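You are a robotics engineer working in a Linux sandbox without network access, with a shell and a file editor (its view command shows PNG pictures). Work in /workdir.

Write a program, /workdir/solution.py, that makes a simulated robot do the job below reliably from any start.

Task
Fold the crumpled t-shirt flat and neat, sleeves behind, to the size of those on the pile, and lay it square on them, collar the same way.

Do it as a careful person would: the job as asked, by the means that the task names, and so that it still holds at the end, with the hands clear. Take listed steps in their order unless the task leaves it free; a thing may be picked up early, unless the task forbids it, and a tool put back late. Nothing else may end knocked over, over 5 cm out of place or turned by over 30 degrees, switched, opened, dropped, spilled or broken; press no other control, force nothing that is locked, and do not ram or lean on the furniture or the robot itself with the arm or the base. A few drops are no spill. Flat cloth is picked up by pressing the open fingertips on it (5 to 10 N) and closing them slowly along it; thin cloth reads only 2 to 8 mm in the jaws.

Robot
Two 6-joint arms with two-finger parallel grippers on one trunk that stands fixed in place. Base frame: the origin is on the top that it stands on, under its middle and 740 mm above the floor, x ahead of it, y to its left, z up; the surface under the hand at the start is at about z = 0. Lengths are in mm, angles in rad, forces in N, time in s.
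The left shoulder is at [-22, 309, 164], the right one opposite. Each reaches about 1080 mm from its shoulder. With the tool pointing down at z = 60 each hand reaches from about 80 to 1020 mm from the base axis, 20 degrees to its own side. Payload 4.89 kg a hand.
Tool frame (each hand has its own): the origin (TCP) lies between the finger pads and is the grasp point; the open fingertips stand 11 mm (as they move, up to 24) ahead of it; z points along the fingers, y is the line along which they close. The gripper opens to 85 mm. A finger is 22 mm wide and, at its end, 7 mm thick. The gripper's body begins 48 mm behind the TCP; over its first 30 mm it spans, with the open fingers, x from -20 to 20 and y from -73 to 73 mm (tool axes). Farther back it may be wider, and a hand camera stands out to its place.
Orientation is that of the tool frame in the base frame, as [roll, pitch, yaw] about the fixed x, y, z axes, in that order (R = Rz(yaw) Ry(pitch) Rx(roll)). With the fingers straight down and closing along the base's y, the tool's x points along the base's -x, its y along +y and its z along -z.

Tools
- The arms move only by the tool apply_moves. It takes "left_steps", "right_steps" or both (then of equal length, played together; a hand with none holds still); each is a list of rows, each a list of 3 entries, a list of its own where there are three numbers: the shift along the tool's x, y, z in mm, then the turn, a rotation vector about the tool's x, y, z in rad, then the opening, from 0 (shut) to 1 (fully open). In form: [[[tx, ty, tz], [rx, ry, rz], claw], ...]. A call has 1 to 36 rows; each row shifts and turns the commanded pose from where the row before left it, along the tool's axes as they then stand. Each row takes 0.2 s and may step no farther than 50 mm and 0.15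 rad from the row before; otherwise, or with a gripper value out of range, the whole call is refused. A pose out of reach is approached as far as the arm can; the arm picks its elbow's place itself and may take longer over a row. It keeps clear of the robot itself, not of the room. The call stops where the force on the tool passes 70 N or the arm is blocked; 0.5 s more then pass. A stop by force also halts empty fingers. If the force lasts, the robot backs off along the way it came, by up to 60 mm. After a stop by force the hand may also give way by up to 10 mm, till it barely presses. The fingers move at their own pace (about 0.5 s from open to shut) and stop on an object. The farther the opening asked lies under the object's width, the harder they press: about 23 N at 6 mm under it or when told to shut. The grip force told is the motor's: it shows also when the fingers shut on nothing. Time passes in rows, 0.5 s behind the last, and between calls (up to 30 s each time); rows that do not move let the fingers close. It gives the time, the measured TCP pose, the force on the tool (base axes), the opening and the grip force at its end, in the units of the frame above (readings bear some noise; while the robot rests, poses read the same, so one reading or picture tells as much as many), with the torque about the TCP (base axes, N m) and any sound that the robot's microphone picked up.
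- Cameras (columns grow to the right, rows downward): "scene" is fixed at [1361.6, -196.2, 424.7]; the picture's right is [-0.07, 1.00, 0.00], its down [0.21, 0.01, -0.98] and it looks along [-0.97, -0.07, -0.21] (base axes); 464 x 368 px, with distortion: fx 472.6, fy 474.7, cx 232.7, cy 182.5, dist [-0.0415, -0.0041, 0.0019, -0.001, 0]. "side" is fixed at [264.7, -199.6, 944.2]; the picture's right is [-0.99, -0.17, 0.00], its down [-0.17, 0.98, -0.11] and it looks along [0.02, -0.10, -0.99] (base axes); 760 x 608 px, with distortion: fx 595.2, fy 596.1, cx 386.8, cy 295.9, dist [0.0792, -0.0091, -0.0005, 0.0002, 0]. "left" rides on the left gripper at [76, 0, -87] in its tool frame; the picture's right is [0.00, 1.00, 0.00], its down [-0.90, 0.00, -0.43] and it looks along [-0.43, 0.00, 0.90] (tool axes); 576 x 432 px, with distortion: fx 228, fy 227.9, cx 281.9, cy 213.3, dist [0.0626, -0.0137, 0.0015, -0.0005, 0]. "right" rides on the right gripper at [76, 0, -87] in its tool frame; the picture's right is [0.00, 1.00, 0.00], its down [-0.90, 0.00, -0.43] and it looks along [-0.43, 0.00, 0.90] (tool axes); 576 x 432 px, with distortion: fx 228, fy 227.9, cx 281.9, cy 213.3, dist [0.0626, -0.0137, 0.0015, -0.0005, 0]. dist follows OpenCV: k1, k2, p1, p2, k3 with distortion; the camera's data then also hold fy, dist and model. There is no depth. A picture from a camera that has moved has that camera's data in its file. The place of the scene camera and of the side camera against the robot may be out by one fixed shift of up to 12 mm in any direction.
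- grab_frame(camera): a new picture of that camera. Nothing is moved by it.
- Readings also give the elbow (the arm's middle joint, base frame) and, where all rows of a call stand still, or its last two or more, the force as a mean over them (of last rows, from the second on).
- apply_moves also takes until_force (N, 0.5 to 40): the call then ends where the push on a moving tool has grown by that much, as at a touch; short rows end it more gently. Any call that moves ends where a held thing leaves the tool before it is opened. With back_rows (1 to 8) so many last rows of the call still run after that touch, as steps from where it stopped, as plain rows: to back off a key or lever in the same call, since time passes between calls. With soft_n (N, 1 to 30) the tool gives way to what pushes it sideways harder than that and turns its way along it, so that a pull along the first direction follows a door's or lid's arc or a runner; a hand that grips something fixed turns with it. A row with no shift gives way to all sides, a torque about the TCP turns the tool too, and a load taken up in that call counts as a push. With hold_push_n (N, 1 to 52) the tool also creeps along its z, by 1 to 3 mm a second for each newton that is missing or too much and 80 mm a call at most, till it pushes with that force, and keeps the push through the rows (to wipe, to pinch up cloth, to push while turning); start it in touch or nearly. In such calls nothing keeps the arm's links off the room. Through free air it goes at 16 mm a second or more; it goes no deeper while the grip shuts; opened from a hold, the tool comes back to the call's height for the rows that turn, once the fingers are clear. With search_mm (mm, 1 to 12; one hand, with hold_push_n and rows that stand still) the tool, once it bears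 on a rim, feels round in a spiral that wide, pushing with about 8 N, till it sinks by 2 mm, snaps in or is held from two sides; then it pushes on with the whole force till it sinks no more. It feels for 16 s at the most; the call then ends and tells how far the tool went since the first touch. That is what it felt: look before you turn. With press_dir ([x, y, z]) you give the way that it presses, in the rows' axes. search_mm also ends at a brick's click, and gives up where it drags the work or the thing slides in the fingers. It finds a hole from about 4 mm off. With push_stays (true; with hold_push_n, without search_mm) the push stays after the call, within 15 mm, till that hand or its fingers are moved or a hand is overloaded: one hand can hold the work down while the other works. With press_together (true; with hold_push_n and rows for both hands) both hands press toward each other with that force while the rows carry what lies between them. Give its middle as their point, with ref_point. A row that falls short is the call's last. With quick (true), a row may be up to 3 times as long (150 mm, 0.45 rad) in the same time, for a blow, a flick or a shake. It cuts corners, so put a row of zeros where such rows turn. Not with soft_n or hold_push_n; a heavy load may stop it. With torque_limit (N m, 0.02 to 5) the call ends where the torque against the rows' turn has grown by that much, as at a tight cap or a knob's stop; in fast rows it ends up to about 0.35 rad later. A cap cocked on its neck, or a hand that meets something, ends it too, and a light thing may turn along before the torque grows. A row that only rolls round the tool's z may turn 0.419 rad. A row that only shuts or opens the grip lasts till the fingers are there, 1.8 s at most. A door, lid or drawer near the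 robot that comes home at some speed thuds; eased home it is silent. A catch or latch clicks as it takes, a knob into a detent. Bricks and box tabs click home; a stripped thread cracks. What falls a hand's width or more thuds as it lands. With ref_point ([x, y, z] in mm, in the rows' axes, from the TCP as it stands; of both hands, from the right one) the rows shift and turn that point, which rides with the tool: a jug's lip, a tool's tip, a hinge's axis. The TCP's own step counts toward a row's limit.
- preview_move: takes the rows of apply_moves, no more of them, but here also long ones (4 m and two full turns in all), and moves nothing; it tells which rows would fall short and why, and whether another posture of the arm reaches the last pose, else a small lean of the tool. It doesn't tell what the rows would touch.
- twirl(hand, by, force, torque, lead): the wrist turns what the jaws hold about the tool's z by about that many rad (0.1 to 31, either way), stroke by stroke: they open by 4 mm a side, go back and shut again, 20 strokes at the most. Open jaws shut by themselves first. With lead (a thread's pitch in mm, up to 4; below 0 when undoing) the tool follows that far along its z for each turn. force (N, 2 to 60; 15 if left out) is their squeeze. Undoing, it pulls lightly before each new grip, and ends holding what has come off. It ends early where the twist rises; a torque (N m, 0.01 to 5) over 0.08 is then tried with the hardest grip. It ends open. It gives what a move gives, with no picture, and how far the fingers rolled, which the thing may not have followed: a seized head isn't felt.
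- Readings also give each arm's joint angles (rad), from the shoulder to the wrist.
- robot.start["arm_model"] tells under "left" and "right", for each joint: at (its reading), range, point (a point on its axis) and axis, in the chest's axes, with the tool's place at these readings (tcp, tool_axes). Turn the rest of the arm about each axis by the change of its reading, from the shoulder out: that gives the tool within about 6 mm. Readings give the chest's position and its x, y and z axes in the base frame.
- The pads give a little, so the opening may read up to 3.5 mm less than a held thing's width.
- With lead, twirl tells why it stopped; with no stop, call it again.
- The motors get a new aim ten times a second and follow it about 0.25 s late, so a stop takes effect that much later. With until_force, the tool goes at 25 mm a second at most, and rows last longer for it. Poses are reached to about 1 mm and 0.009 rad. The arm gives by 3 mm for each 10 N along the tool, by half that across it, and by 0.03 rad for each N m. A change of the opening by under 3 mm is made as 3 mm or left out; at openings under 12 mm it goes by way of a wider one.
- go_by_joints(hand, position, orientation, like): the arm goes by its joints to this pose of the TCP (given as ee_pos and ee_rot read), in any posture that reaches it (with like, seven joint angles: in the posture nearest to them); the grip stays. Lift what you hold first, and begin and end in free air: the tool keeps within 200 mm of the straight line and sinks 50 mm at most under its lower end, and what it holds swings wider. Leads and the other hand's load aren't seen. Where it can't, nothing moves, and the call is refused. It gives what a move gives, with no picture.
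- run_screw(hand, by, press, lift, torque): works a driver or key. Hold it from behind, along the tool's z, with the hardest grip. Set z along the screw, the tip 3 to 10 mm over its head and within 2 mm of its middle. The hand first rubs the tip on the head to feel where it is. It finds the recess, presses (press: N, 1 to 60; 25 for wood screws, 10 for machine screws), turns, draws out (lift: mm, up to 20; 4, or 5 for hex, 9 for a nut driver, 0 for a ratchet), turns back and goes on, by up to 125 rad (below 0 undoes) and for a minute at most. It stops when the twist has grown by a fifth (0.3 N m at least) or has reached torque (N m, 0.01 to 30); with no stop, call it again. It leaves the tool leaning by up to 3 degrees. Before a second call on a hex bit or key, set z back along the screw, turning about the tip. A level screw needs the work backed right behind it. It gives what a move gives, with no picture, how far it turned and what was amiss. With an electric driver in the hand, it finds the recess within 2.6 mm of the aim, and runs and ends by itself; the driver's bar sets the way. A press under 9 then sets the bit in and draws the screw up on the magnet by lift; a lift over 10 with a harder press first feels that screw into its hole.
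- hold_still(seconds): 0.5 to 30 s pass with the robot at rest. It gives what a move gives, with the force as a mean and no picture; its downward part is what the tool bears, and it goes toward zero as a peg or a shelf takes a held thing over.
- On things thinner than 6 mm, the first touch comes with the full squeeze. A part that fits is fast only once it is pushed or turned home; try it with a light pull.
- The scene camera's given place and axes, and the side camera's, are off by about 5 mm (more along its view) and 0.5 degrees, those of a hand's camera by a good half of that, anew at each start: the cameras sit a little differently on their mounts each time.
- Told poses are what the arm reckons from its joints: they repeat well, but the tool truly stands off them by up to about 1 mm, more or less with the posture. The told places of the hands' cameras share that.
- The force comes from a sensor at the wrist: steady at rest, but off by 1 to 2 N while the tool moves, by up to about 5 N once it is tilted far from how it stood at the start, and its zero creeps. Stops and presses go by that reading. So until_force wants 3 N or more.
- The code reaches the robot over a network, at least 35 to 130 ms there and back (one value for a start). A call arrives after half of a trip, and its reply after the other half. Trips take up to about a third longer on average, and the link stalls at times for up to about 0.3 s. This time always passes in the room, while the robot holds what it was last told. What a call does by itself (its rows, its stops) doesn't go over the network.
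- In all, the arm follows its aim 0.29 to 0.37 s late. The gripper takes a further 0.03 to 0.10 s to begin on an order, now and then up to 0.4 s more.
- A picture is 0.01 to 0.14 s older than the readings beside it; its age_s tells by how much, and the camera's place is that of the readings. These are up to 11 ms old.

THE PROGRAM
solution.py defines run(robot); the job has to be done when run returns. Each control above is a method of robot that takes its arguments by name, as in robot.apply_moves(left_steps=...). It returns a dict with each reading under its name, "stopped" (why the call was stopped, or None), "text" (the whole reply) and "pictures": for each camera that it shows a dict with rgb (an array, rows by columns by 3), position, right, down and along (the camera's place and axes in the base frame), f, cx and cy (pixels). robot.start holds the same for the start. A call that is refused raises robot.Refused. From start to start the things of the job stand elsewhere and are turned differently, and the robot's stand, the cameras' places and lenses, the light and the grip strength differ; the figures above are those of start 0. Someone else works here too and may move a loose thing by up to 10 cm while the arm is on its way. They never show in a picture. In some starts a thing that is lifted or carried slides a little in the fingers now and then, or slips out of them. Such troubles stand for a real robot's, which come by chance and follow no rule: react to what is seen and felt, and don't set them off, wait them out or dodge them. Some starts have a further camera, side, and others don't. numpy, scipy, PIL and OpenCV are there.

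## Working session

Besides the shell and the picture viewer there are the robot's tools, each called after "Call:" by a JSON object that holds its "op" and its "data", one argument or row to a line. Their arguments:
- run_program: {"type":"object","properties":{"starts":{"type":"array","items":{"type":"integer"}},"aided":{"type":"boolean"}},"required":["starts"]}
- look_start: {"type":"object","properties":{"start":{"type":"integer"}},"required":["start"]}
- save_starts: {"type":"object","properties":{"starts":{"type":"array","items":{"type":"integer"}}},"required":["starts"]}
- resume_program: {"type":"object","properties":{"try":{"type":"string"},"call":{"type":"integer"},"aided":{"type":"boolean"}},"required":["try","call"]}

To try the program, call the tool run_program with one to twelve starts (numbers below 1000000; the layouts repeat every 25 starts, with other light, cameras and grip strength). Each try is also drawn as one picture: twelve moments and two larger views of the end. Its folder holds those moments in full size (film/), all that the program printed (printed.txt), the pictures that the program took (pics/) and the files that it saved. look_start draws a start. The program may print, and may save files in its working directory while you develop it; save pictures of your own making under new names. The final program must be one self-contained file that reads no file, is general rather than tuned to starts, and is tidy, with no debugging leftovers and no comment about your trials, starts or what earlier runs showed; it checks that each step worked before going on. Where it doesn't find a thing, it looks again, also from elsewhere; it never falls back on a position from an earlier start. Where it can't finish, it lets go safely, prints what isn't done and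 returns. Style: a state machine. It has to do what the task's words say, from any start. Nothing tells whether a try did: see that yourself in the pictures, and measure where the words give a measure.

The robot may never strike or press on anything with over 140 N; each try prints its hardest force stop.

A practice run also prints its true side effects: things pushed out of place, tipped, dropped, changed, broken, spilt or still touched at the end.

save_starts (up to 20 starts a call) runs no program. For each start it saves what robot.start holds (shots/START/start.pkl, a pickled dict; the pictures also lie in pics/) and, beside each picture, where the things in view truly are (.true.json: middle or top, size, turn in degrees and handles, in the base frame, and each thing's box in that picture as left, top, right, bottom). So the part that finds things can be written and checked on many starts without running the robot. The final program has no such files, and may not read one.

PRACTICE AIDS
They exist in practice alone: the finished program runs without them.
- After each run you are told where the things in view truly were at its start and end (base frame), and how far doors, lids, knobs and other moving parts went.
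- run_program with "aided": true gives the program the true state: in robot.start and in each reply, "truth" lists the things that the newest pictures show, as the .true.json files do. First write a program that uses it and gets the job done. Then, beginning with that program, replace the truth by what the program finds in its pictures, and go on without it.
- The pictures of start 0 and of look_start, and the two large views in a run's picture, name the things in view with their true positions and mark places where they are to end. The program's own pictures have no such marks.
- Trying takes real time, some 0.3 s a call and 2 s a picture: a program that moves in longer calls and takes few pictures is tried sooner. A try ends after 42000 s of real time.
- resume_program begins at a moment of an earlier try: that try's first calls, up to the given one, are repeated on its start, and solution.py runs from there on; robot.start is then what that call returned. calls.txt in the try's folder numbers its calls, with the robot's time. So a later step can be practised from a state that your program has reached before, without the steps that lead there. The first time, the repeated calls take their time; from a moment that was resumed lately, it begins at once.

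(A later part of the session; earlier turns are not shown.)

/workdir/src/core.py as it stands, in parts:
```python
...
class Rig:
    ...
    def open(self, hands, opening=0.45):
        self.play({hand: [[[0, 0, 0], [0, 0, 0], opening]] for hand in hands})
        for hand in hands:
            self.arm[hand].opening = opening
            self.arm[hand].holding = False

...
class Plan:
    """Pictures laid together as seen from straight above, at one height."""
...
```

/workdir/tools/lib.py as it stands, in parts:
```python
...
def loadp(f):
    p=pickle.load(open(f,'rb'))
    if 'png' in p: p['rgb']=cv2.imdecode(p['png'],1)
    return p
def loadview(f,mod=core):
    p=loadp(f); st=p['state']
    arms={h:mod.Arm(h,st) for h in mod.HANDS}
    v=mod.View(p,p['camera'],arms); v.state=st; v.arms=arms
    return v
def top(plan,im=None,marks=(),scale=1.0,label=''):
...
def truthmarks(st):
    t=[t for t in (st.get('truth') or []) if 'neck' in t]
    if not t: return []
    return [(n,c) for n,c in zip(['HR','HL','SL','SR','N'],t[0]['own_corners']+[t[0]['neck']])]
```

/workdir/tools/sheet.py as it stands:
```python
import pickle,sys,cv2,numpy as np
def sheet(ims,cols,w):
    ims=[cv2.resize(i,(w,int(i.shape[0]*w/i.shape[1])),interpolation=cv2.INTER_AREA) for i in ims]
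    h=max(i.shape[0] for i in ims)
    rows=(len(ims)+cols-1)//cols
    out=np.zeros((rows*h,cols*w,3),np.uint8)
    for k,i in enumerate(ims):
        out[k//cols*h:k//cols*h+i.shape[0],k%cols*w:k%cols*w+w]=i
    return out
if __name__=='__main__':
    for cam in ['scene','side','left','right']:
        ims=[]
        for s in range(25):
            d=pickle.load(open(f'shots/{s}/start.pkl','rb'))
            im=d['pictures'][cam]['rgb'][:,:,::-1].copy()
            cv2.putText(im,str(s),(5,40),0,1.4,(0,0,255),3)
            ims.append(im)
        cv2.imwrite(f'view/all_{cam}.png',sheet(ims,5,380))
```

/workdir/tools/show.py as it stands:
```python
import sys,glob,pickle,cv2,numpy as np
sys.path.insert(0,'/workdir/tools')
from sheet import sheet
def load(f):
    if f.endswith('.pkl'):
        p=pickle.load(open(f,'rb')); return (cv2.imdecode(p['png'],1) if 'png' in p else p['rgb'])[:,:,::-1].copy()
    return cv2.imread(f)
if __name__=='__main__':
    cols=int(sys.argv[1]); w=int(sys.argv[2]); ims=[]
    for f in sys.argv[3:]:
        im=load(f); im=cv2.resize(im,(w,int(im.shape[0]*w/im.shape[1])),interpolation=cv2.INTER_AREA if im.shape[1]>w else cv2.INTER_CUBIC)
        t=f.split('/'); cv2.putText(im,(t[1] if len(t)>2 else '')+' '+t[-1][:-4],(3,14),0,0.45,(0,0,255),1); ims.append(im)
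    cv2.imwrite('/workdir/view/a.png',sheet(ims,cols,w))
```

View /workdir/runs/007_start0/film.png

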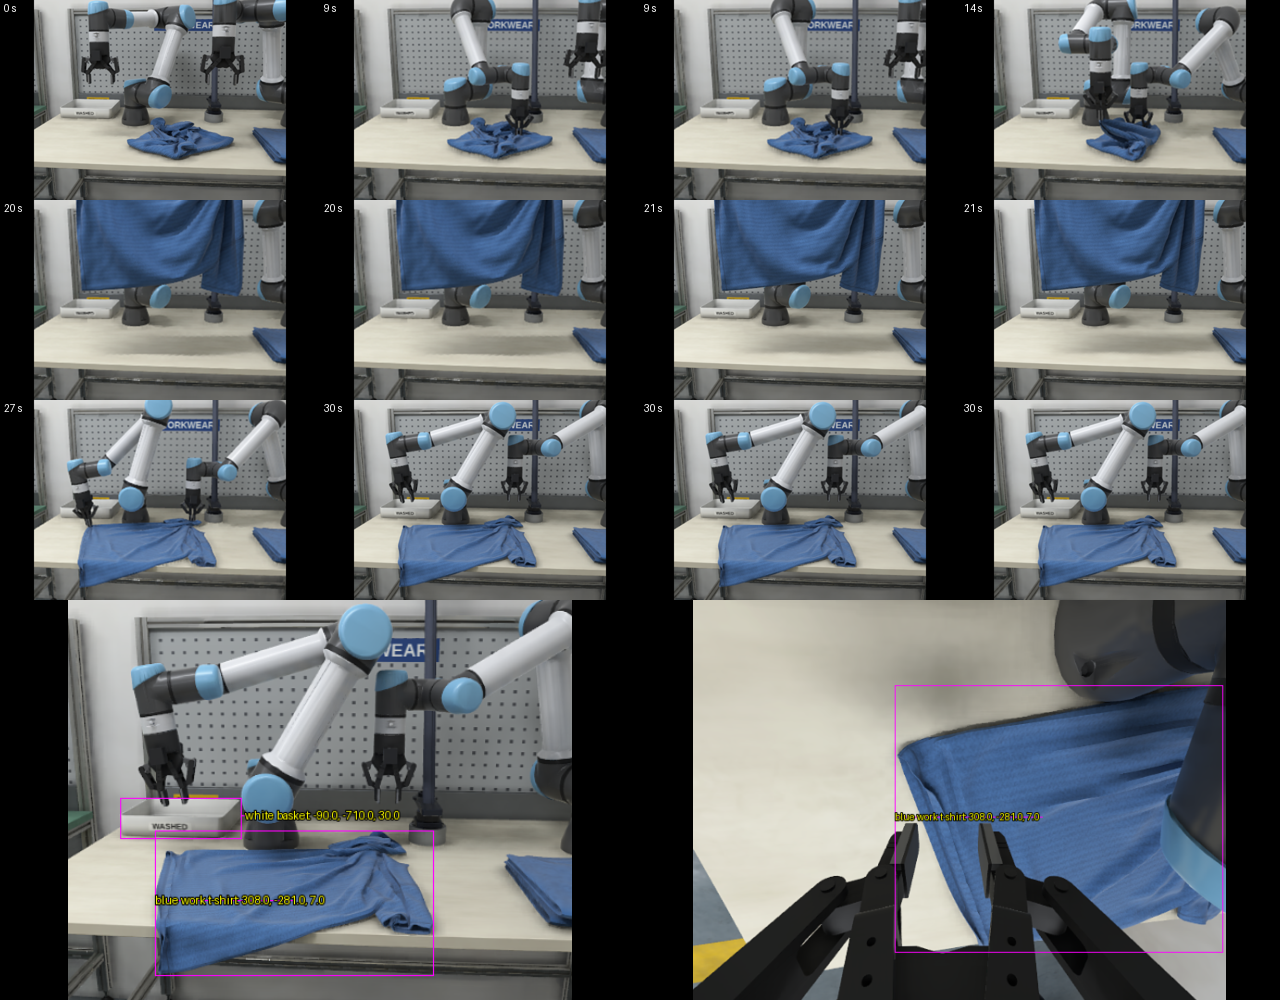

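```bash
cd /workdir; python3 tools/show.py 3 520 runs/007_start0/p005_laid_side.pkl $(ls runs/007_start1/*laid_side.pkl) $(ls runs/007_start2/*side.pkl | tail -2) $(for s in 5 8 9 10 11; do ls runs/007_start$s/*diaglaid_side.pkl; done); cp view/a.png view/b.png;  python3 tools/show.py 4 400 $(for s in 5 6 8 9 10 11 12; do ls runs/007_start$s/*laid0_side.pkl runs/007_start$s/*laid1_side.pkl; done)
```

```text
(no output)
```

View /workdir/view/b.png

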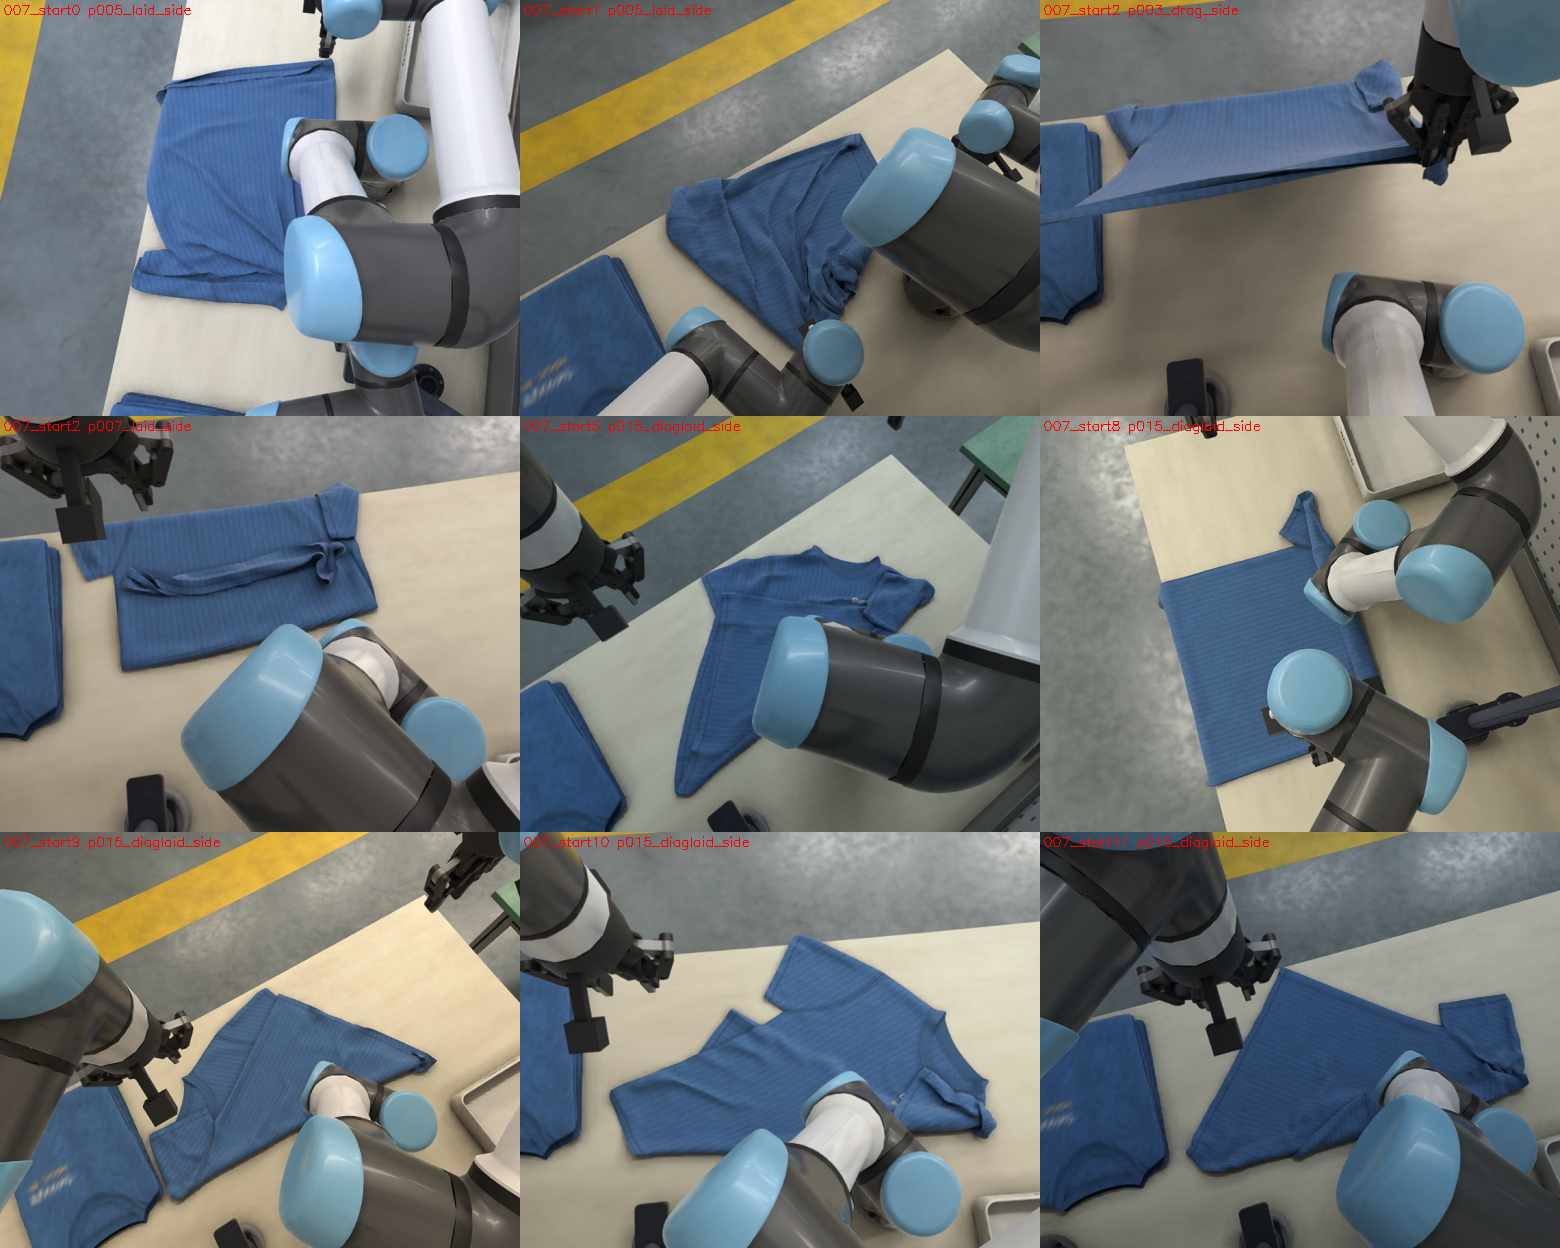

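View /workdir/view/a.png

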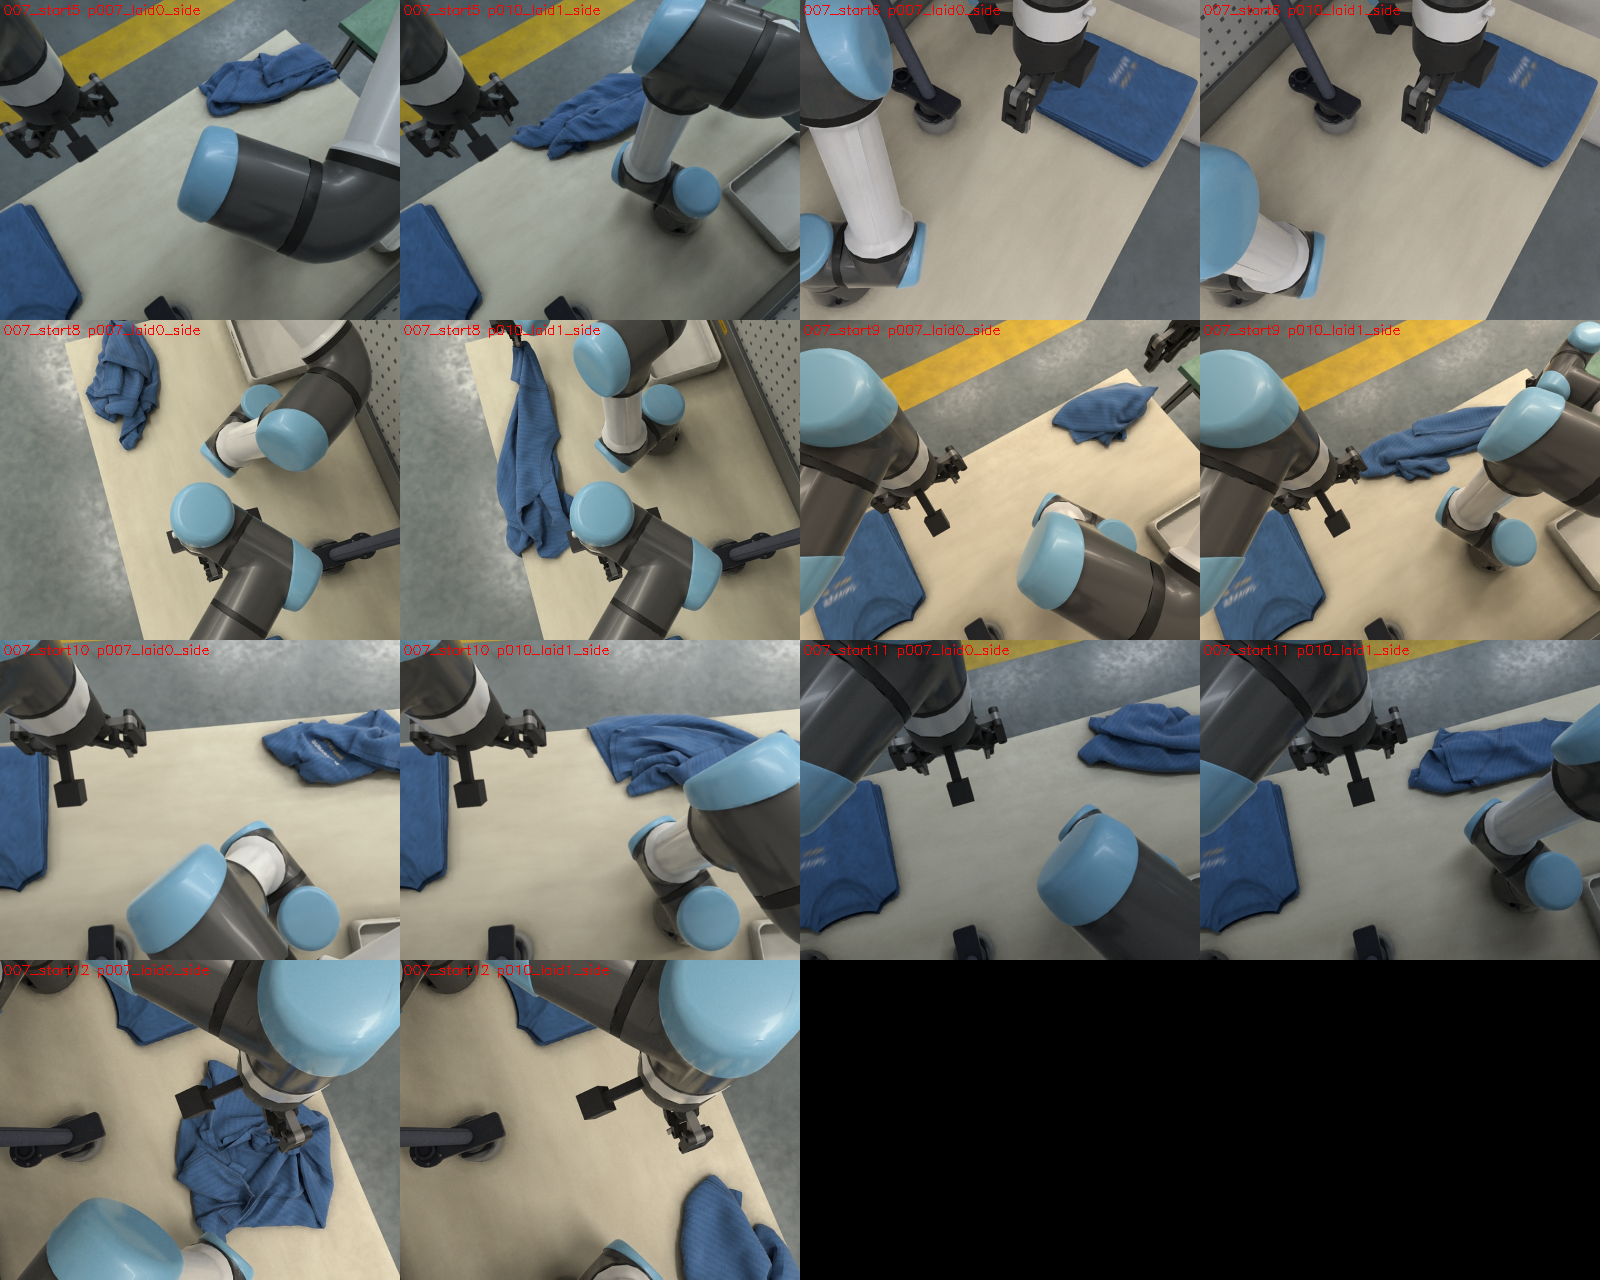

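```bash
cd /workdir; for s in 1 2 5 6 8 9 10 11 12; do echo == $s; grep -E "STOP|push|text|span" runs/007_start$s/log.txt | cut -c1-190 | grep -v "text: stopped"; done | head -120
```

```text
== 1
#3 [  459] t=9.3 a n=1 push L[400 120 300] w85.1 F[-0.1 -0.6 -0.3] R[245 -67 32] w4.3 F[-0.6 -1.7 5.9] 
#7 [  864] t=16.2 a n=1 push L[254 -166 34] w4.3 F[1.3 0.7 5.9] R[479 -330 169] w2.3 F[-1.9 0.6 -0.4] 
span 468 tension 23.6
#13 [ 1431] t=27.8 laid n=7  L[92 -106 80] w38.3 F[0.8 -0.1 0.3] R[199 -568 78] w38.9 F[0.1 -0.3 0.7] STOP stopped in row 3 (left hand): the arm was blocked (arm near the other arm); the com
     text: left hand out of reach, approached as far as the arm can: row 2 (row 2: the arm would meet the other arm; short by 25.0 mm and 0.0 rad) | right hand out of reach, approached as fa
== 2
#3 [  443] t=9.2 a n=1 push L[400 120 300] w85.3 F[0.1 0.0 0.0] R[324 -165 30] w7.6 F[-0.1 -0.8 6.4] 
#7 [  896] t=16.8 a n=1 push L[299 -178 31] w2.0 F[0.4 -0.5 5.5] R[480 -425 168] w7.6 F[-0.5 0.7 -0.7] 
span 411 tension 0.5
span 448 tension 5.7
== 5
#7 [  473] t=12.0 rope0 n=1 push L[380 200 400] w85.3 F[-0.8 0.0 -0.4] R[451 -218 33] w6.4 F[-0.5 -0.5 6.3] 
#18 [ 1148] t=29.0 rope1 n=1 push L[380 199 400] w85.3 F[-0.4 -0.2 0.0] R[455 -471 31] w3.5 F[-0.3 -1.3 4.8] 
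#28 [ 1830] t=45.1 diag n=1 push L[546 -160 28] w2.3 F[-0.3 0.6 4.7] R[381 -779 118] w3.2 F[-0.8 1.0 0.3] 
span 681 tension 1.6
span 701 tension 1.7
span 721 tension 2.0
span 741 tension 2.4
== 6
#7 [  203] t=9.4 rope0 n=1 push L[380 200 401] w85.2 F[-0.2 -0.4 -0.8] R[313 15 30] w3.6 F[0.1 -1.0 5.2] 
#18 [  838] t=27.6 rope1 n=1 push L[379 200 400] w85.2 F[-0.1 -0.5 -0.8] R[463 -446 29] w3.2 F[0.5 -1.3 5.5] 
#27 [ 1483] t=43.0 diag n=5  L[536 -545 71] w42.8 F[-2.3 0.9 -0.4] R[381 -780 119] w2.7 F[0.6 0.2 -0.9] STOP stopped in row 5 (left hand): the arm was blocked (forearm on something outside);
     text: the left forearm leant on something, up to 30 N | stops so far: 1 | stopped in row 5 (left hand): the arm was blocked (forearm on something outside); the commanded pose is now the
#28 [ 1544] t=44.9 diag n=1 push L[537 -546 72] w0.0 F[-2.4 0.8 -0.6] R[381 -780 119] w2.7 F[1.0 0.0 -0.7] 
     text: the left forearm leant on something, up to 16 N | stops so far: 1
     text: the left forearm leant on something, up to 17 N | stops so far: 1
span 685 tension -0.3
     text: stops so far: 1
span 725 tension -0.4
     text: stops so far: 1
span 764 tension -0.1
     text: stops so far: 1
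span 804 tension -0.3
     text: stops so far: 1
     text: stops so far: 1
     text: stops so far: 1
     text: stops so far: 1
== 8
#7 [  143] t=7.5 rope0 n=1 push L[379 200 400] w85.1 F[-0.2 -0.5 -0.3] R[364 -323 29] w3.1 F[-0.2 -0.1 4.8] 
#18 [  845] t=27.3 rope1 n=1 push L[379 200 400] w85.1 F[0.6 -0.9 -0.4] R[445 -503 28] w3.1 F[-0.3 0.7 4.7] 
#28 [ 1598] t=43.2 diag n=1 push L[466 -171 29] w3.1 F[-0.6 0.9 5.8] R[380 -780 118] w3.1 F[0.1 0.9 0.0] 
span 680 tension 1.8
span 700 tension 3.2
span 719 tension 5.2
== 9
#7 [  160] t=7.5 rope0 n=1 push L[380 200 400] w85.2 F[0.1 -0.5 -0.2] R[328 -269 30] w2.4 F[-0.3 -0.4 4.6] 
#18 [  841] t=24.5 rope1 n=1 push L[379 200 401] w85.2 F[0.5 -0.8 0.2] R[490 -580 27] w4.8 F[-0.6 -0.3 5.7] 
#28 [ 1822] t=44.4 diag n=1 push L[536 -178 26] w4.1 F[-1.3 0.9 6.6] R[380 -779 117] w4.1 F[-0.3 0.0 0.3] 
span 679 tension 1.8
span 698 tension 2.4
span 719 tension 3.4
span 738 tension 4.0
== 10
#7 [  417] t=11.2 rope0 n=1 push L[380 200 401] w85.0 F[-0.1 -1.0 -0.1] R[445 -202 29] w3.5 F[-0.3 -0.2 6.2] 
#18 [  980] t=27.7 rope1 n=1 push L[379 200 400] w85.0 F[-0.3 -0.6 0.3] R[491 -432 28] w3.5 F[-1.1 0.0 5.5] 
#28 [ 1820] t=44.8 diag n=1 push L[537 -246 28] w3.1 F[-0.5 0.4 6.2] R[382 -780 118] w3.5 F[-0.1 0.4 -0.2] 
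span 677 tension 4.6
== 11
#7 [  197] t=8.5 rope0 n=1 push L[379 200 400] w85.3 F[-0.1 -0.5 0.4] R[230 -28 31] w4.3 F[0.2 -0.5 5.0] 
#18 [  912] t=26.6 rope1 n=1 push L[379 201 400] w85.3 F[0.0 -0.7 0.1] R[439 -452 28] w4.3 F[0.0 0.4 5.6] 
#28 [ 1767] t=43.2 diag n=1 push L[410 -230 28] w2.9 F[-1.5 -0.6 7.0] R[380 -779 118] w4.1 F[0.6 0.5 -0.1] 
span 679 tension 2.2
span 699 tension 3.6
span 718 tension 5.4
== 12
#7 [  218] t=9.2 rope0 n=1 push L[380 200 400] w85.1 F[-0.1 -0.2 0.3] R[418 -336 29] w0.0 F[-1.1 0.6 5.2] 
#18 [  504] t=29.1 rope1 n=1 push L[381 199 400] w85.1 F[-0.1 0.1 0.0] R[335 55 28] w4.0 F[-0.7 -0.2 5.5] 
#28 [ 1569] t=49.6 diag n=1 push L[448 -274 29] w6.4 F[-1.0 0.9 6.6] R[380 -781 118] w3.5 F[-0.3 1.1 -0.5] 
span 671 tension 16.3
```

```bash
cd /workdir; cat > tools/t7.py <<'E'
from lib import *
ims=[]
for s in [0,2,5,8,9,10,11,12]:
    fs=sorted(glob.glob(f'/workdir/runs/007_start{s}/*laid_left.pkl')+glob.glob(f'/workdir/runs/007_start{s}/*laid_right.pkl'))
    vs=[loadview(f) for f in fs]
    pl=core.Plan(vs,low=(0,-900),high=(650,250))
    ims.append(top(pl,marks=truthmarks(vs[0].state),scale=1.3,label=str(s)))
cv2.imwrite('/workdir/view/a.png',sheet(ims,2,ims[0].shape[1]))
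E
cd tools; python3 t7.py
```

```text
(no output)
```

View /workdir/view/a.png

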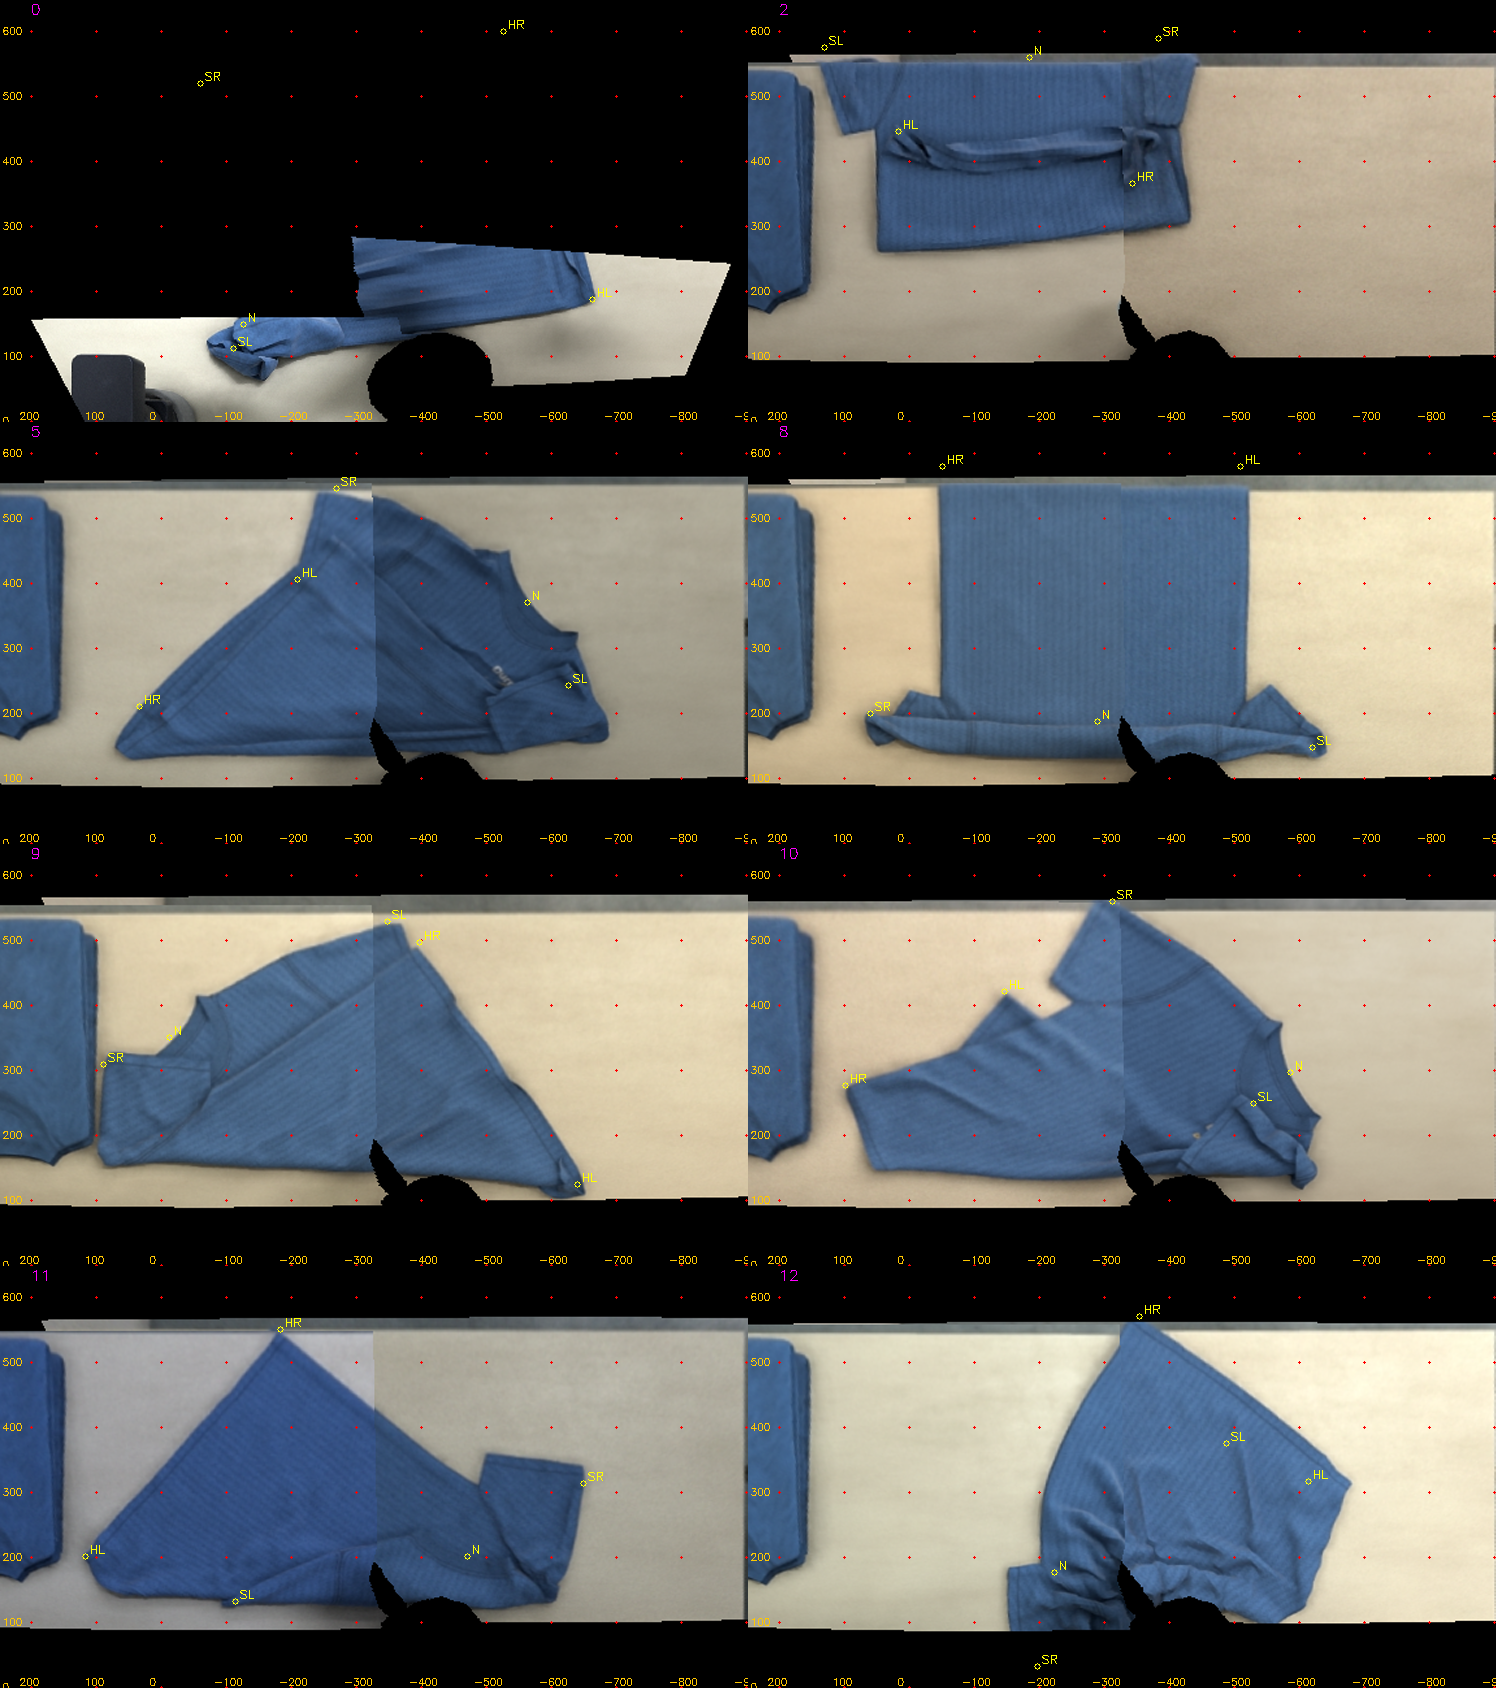

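```bash
cd /workdir; cat > tools/t8.py <<'E'
from lib import *
ims=[]
for s in [10,9]:
    fs=sorted(glob.glob(f'/workdir/runs/007_start{s}/*laid_left.pkl')+glob.glob(f'/workdir/runs/007_start{s}/*laid_right.pkl'))
    vs=[loadview(f) for f in fs]
    pl=core.Plan(vs,low=(80,-720),high=(600,180),cell=1.0)
    im=np.clip((pl.rgb.astype(float)-30)*1.8,0,255).astype('u1')
    ims.append(top(pl,im,marks=truthmarks(vs[0].state),scale=1.6,label=str(s)))
cv2.imwrite('/workdir/view/a.png',sheet(ims,1,ims[0].shape[1]))
E
cd tools; python3 t8.py; grep -h "pic" ../runs/007_start8/log.txt | tail -5; python3 -c "
from lib import *
p=loadp(glob.glob('/workdir/runs/007_start8/*diaglaid_left.pkl')[0]); print(p['state']['truth'])"
```

```text
#32 pic 12 scene diag ([[533, -41, 176], [556, -499, 172], [541, -636, 669], [571, 79, 700], [508, -280, 591]], 0.14)
#36 pic 13 left diaglaid ([[581, -50, -80], [581, -508, -74], [149, -619, 7], [200, 61, 30], [189, -289, 2]], 0.64)
#37 pic 14 right diaglaid ([[581, -50, -80], [581, -508, -74], [149, -619, 7], [200, 61, 30], [189, -289, 2]], 0.64)
#38 pic 15 side diaglaid ([[581, -50, -80], [581, -508, -74], [149, -619, 7], [200, 61, 30], [189, -289, 2]], 0.64)
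#39 pic 16 scene diaglaid ([[581, -50, -80], [581, -508, -74], [149, -619, 7], [200, 61, 30], [189, -289, 2]], 0.64)
[{'name': 'blue work t-shirt', 'centre': [300.0, -280.0, 2.0], 'corners': [[581.0, -508.0, -74.0], [581.0, -50.0, -80.0], [157.0, 60.0, 2.0], [146.0, -640.0, 8.0]], 'top_z': 51.0, 'own_corners': [[581.0, -50.0, -80.0], [581.0, -508.0, -74.0], [149.0, -619.0, 7.0], [200.0, 61.0, 30.0]], 'lies_open': 0.64, 'neck': [189.0, -289.0, 2.0]}]
```

View /workdir/view/a.png

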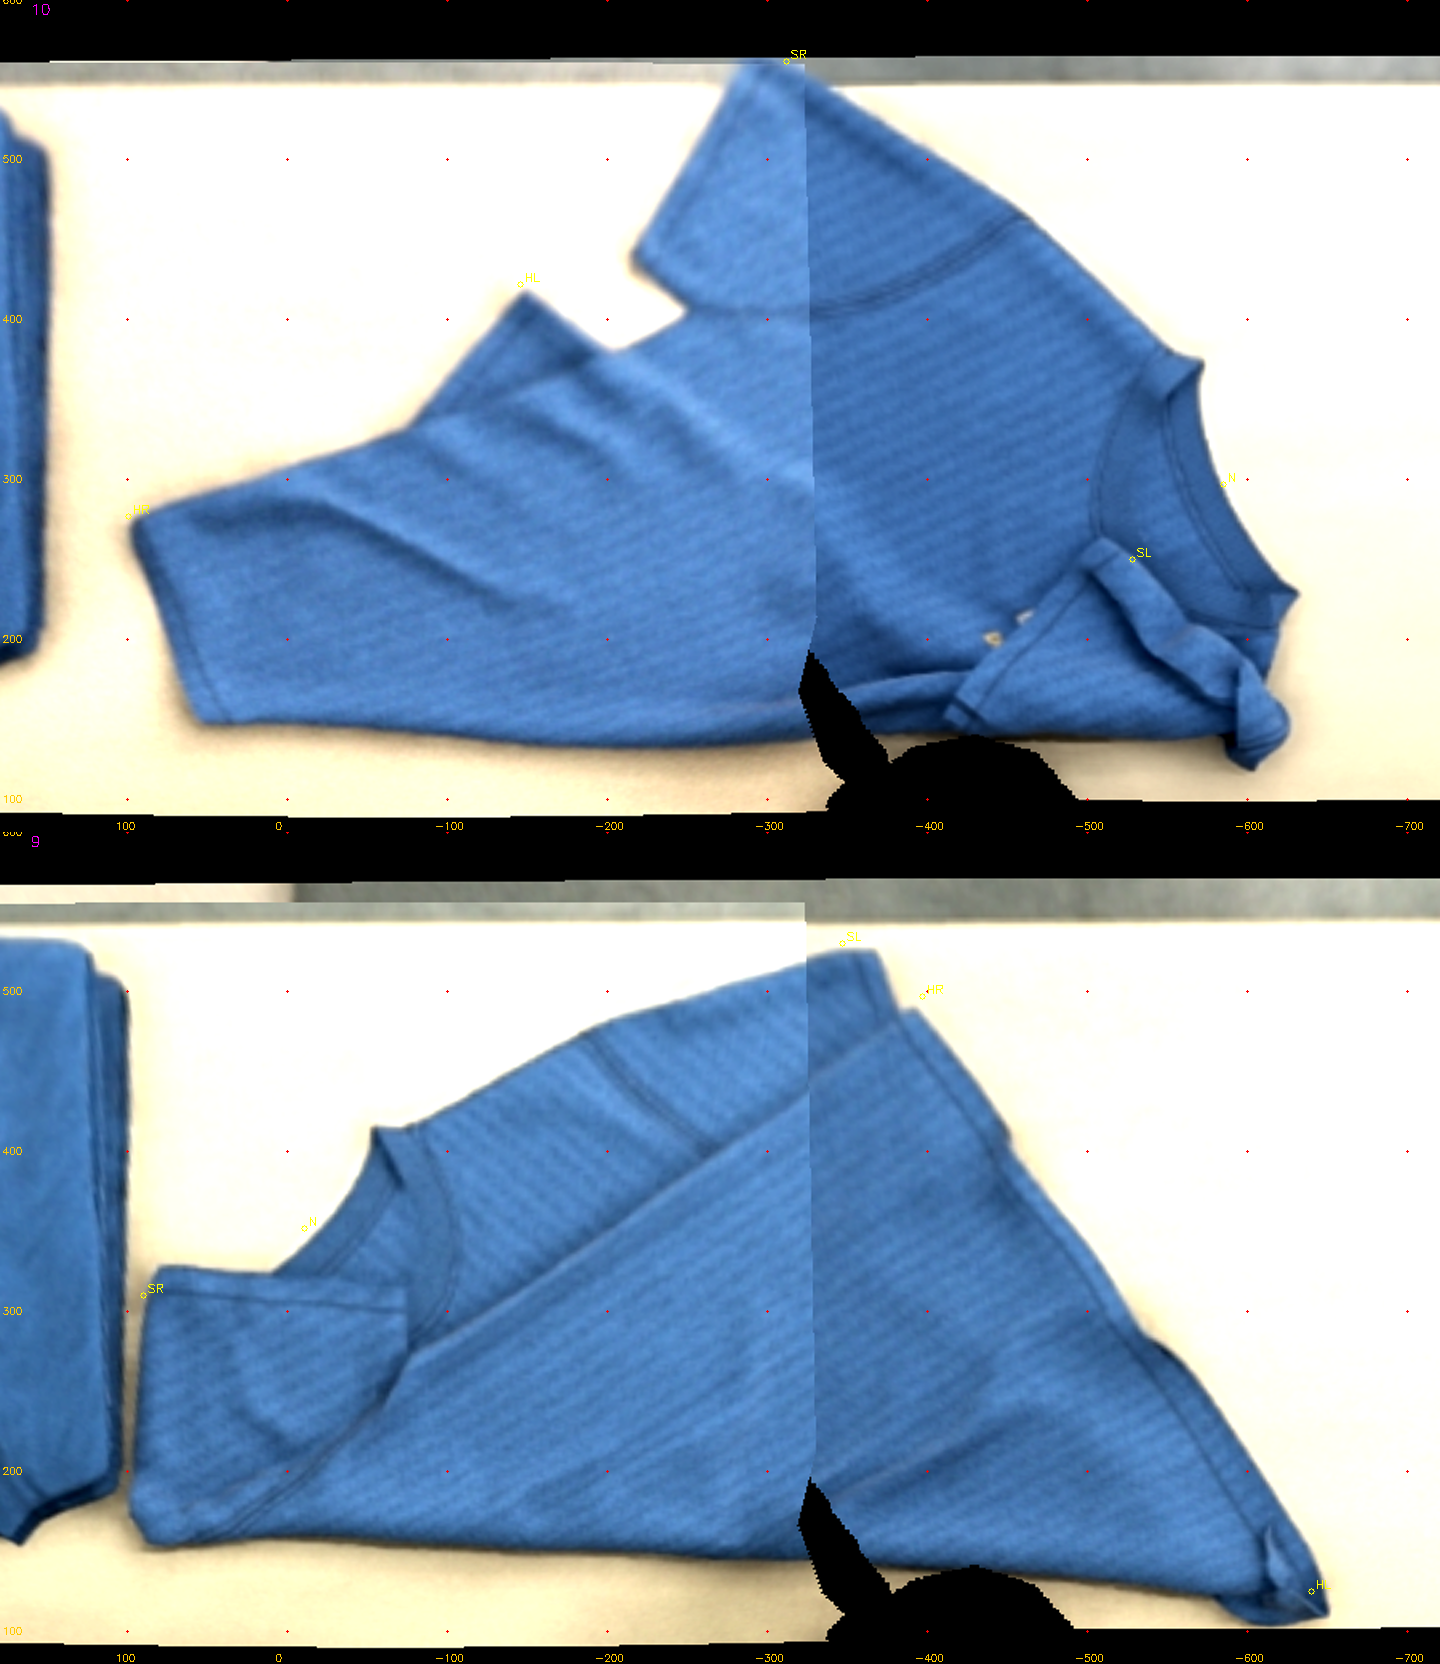

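```bash
cd /workdir; python3 tools/show.py 2 640 runs/007_start10/p013_diaglaid_left.pkl runs/007_start10/p014_diaglaid_right.pkl runs/007_start9/p005_laid0_left.pkl runs/007_start9/p009_laid1_left.pkl; cat tools/kin.py; python3 - <<'E'
import pickle,json
d=pickle.load(open('/workdir/shots/0/start.pkl','rb'))
print(d['arm_model']['right'])
for t in json.load(open('/workdir/shots/0/pics/000_side.true.json'))['things']: print(t)
E
```

```text
import numpy as np,pickle
from scipy.spatial.transform import Rotation as Rot
def down(yaw=0.0,pitch=0.0,roll=0.0):
    return (Rot.from_euler('z',yaw)*Rot.from_euler('y',-pitch)*Rot.from_euler('x',roll)).as_matrix()@np.diag([-1.,1,-1])
class Kin:
    def __init__(s,m,chest):
        idx=[0,1,3,4,5,6]
        s.at=np.array(m['at'])[idx]; s.rng=np.array(m['range'])[idx]; s.pt=np.array(m['point'])[idx]+chest; s.ax=np.array(m['axis'])[idx]
        s.ax/=np.linalg.norm(s.ax,axis=1)[:,None]
        s.tcp=np.array(m['tcp'])+chest; s.R=np.array(m['tool_axes']).T
    def fk(s,q):
        R=np.eye(3); t=np.zeros(3); P=[];A=[]
        for i in range(6):
            P.append(R@s.pt[i]+t); A.append(R@s.ax[i])
            r=Rot.from_rotvec(s.ax[i]*(q[i]-s.at[i])).as_matrix()
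            t=t+R@(s.pt[i]-r@s.pt[i]); R=R@r
        return R@s.tcp+t,R@s.R,np.array(P),np.array(A)
    def ik(s,p,R,q=None):
        q=s.at.copy() if q is None else q.copy()
        for it in range(100):
            pp,RR,P,A=s.fk(q)
            e=np.r_[p-pp,300*Rot.from_matrix(R@RR.T).as_rotvec()]
            if np.linalg.norm(e)<0.5: break
            J=np.r_[np.cross(A,pp-P).T,300*A.T]
            dq=J.T@np.linalg.solve(J@J.T+100*np.eye(6),e)
            q=np.clip(q+dq*min(1,0.3/np.abs(dq).max()),s.rng[:,0],s.rng[:,1])
        return q,np.linalg.norm(e)
d=pickle.load(open('/workdir/shots/0/start.pkl','rb'))
K={h:Kin(d['arm_model'][h],np.array(d['chest position'])) for h in ('left','right')}
def zmax(h,x,y,R):
    q=None;best=None
    for z in range(100,1300,20):
        q,e=K[h].ik(np.array([x,y,z],float),R,q)
        if e<2 and q[2]>0.3: best=z
        elif best: break
    return best
if __name__=='__main__':
    for pitch in (0,0.5,1.0,1.57):
        print('pitch',pitch)
        for x in (200,350,500,650,800):
            print(x,'R',[zmax('right',x,y,down(0,pitch)) for y in (-800,-600,-400,-200,0,200,400)],'L',[zmax('left',x,y,down(0,pitch)) for y in (-600,-400,-200,0,200,400)])
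{'at': [-0.68295, -0.47054, 0.0, 2.1293, 1.66033, 1.56888, -0.68434], 'range': [[-2.96706, 2.96706], [-1.65806, 1.95477], [0.0, 0.0], [0.03491, 2.86234], [-1.15192, 4.76475], [-2.96706, 2.96706], [-3.05433, 3.05433]], 'point': [[60.0, -420.0, 0.0], [147.1, -313.0, 0.0], [147.1, -313.0, 0.0], [-85.0, -293.0, 378.9], [217.9, -539.4, 344.4], [298.0, -440.9, 344.4], [375.8, -503.9, 244.6]], 'axis': [[0.0, 0.0, 1.0], [0.6311, 0.7757, 0.0], [0.0, 0.0, 0.0], [0.6311, 0.7757, 0.0], [-0.6311, -0.7757, 0.0], [-0.7757, 0.6311, -0.0016], [0.0024, 0.0005, -1.0]], 'slides': [False, False, False, False, False, False, False], 'tcp': [376.2, -503.9, 102.5], 'tool_axes': [[-1.0, -0.0014, -0.0024], [-0.0014, 1.0, 0.0004], [0.0024, 0.0005, -1.0]]}
{'name': 'blue work t-shirt', 'centre': [309.0, -197.0, 16.0], 'corners': [[504.0, -195.0, 24.0], [330.0, 41.0, 23.0], [157.0, -327.0, 41.0], [392.0, -402.0, 30.0]], 'top_z': 62.0, 'own_corners': [[358.0, -182.0, 36.0], [266.0, -102.0, 38.0], [250.0, -196.0, 35.0], [386.0, -224.0, 43.0]], 'lies_open': 0.3, 'neck': [216.0, -293.0, 35.0], 'box': [231, 219, 469, 518]}
{'name': 'folded blue t-shirt', 'centre': [347.0, 294.0, 29.0], 'size': [286.0, 372.0, 20.0], 'yaw': 91.0, 'tilt': 0, 'foot_top_z': [20.0, 39.0], 'box': [166, 585, 342, 612]}
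```

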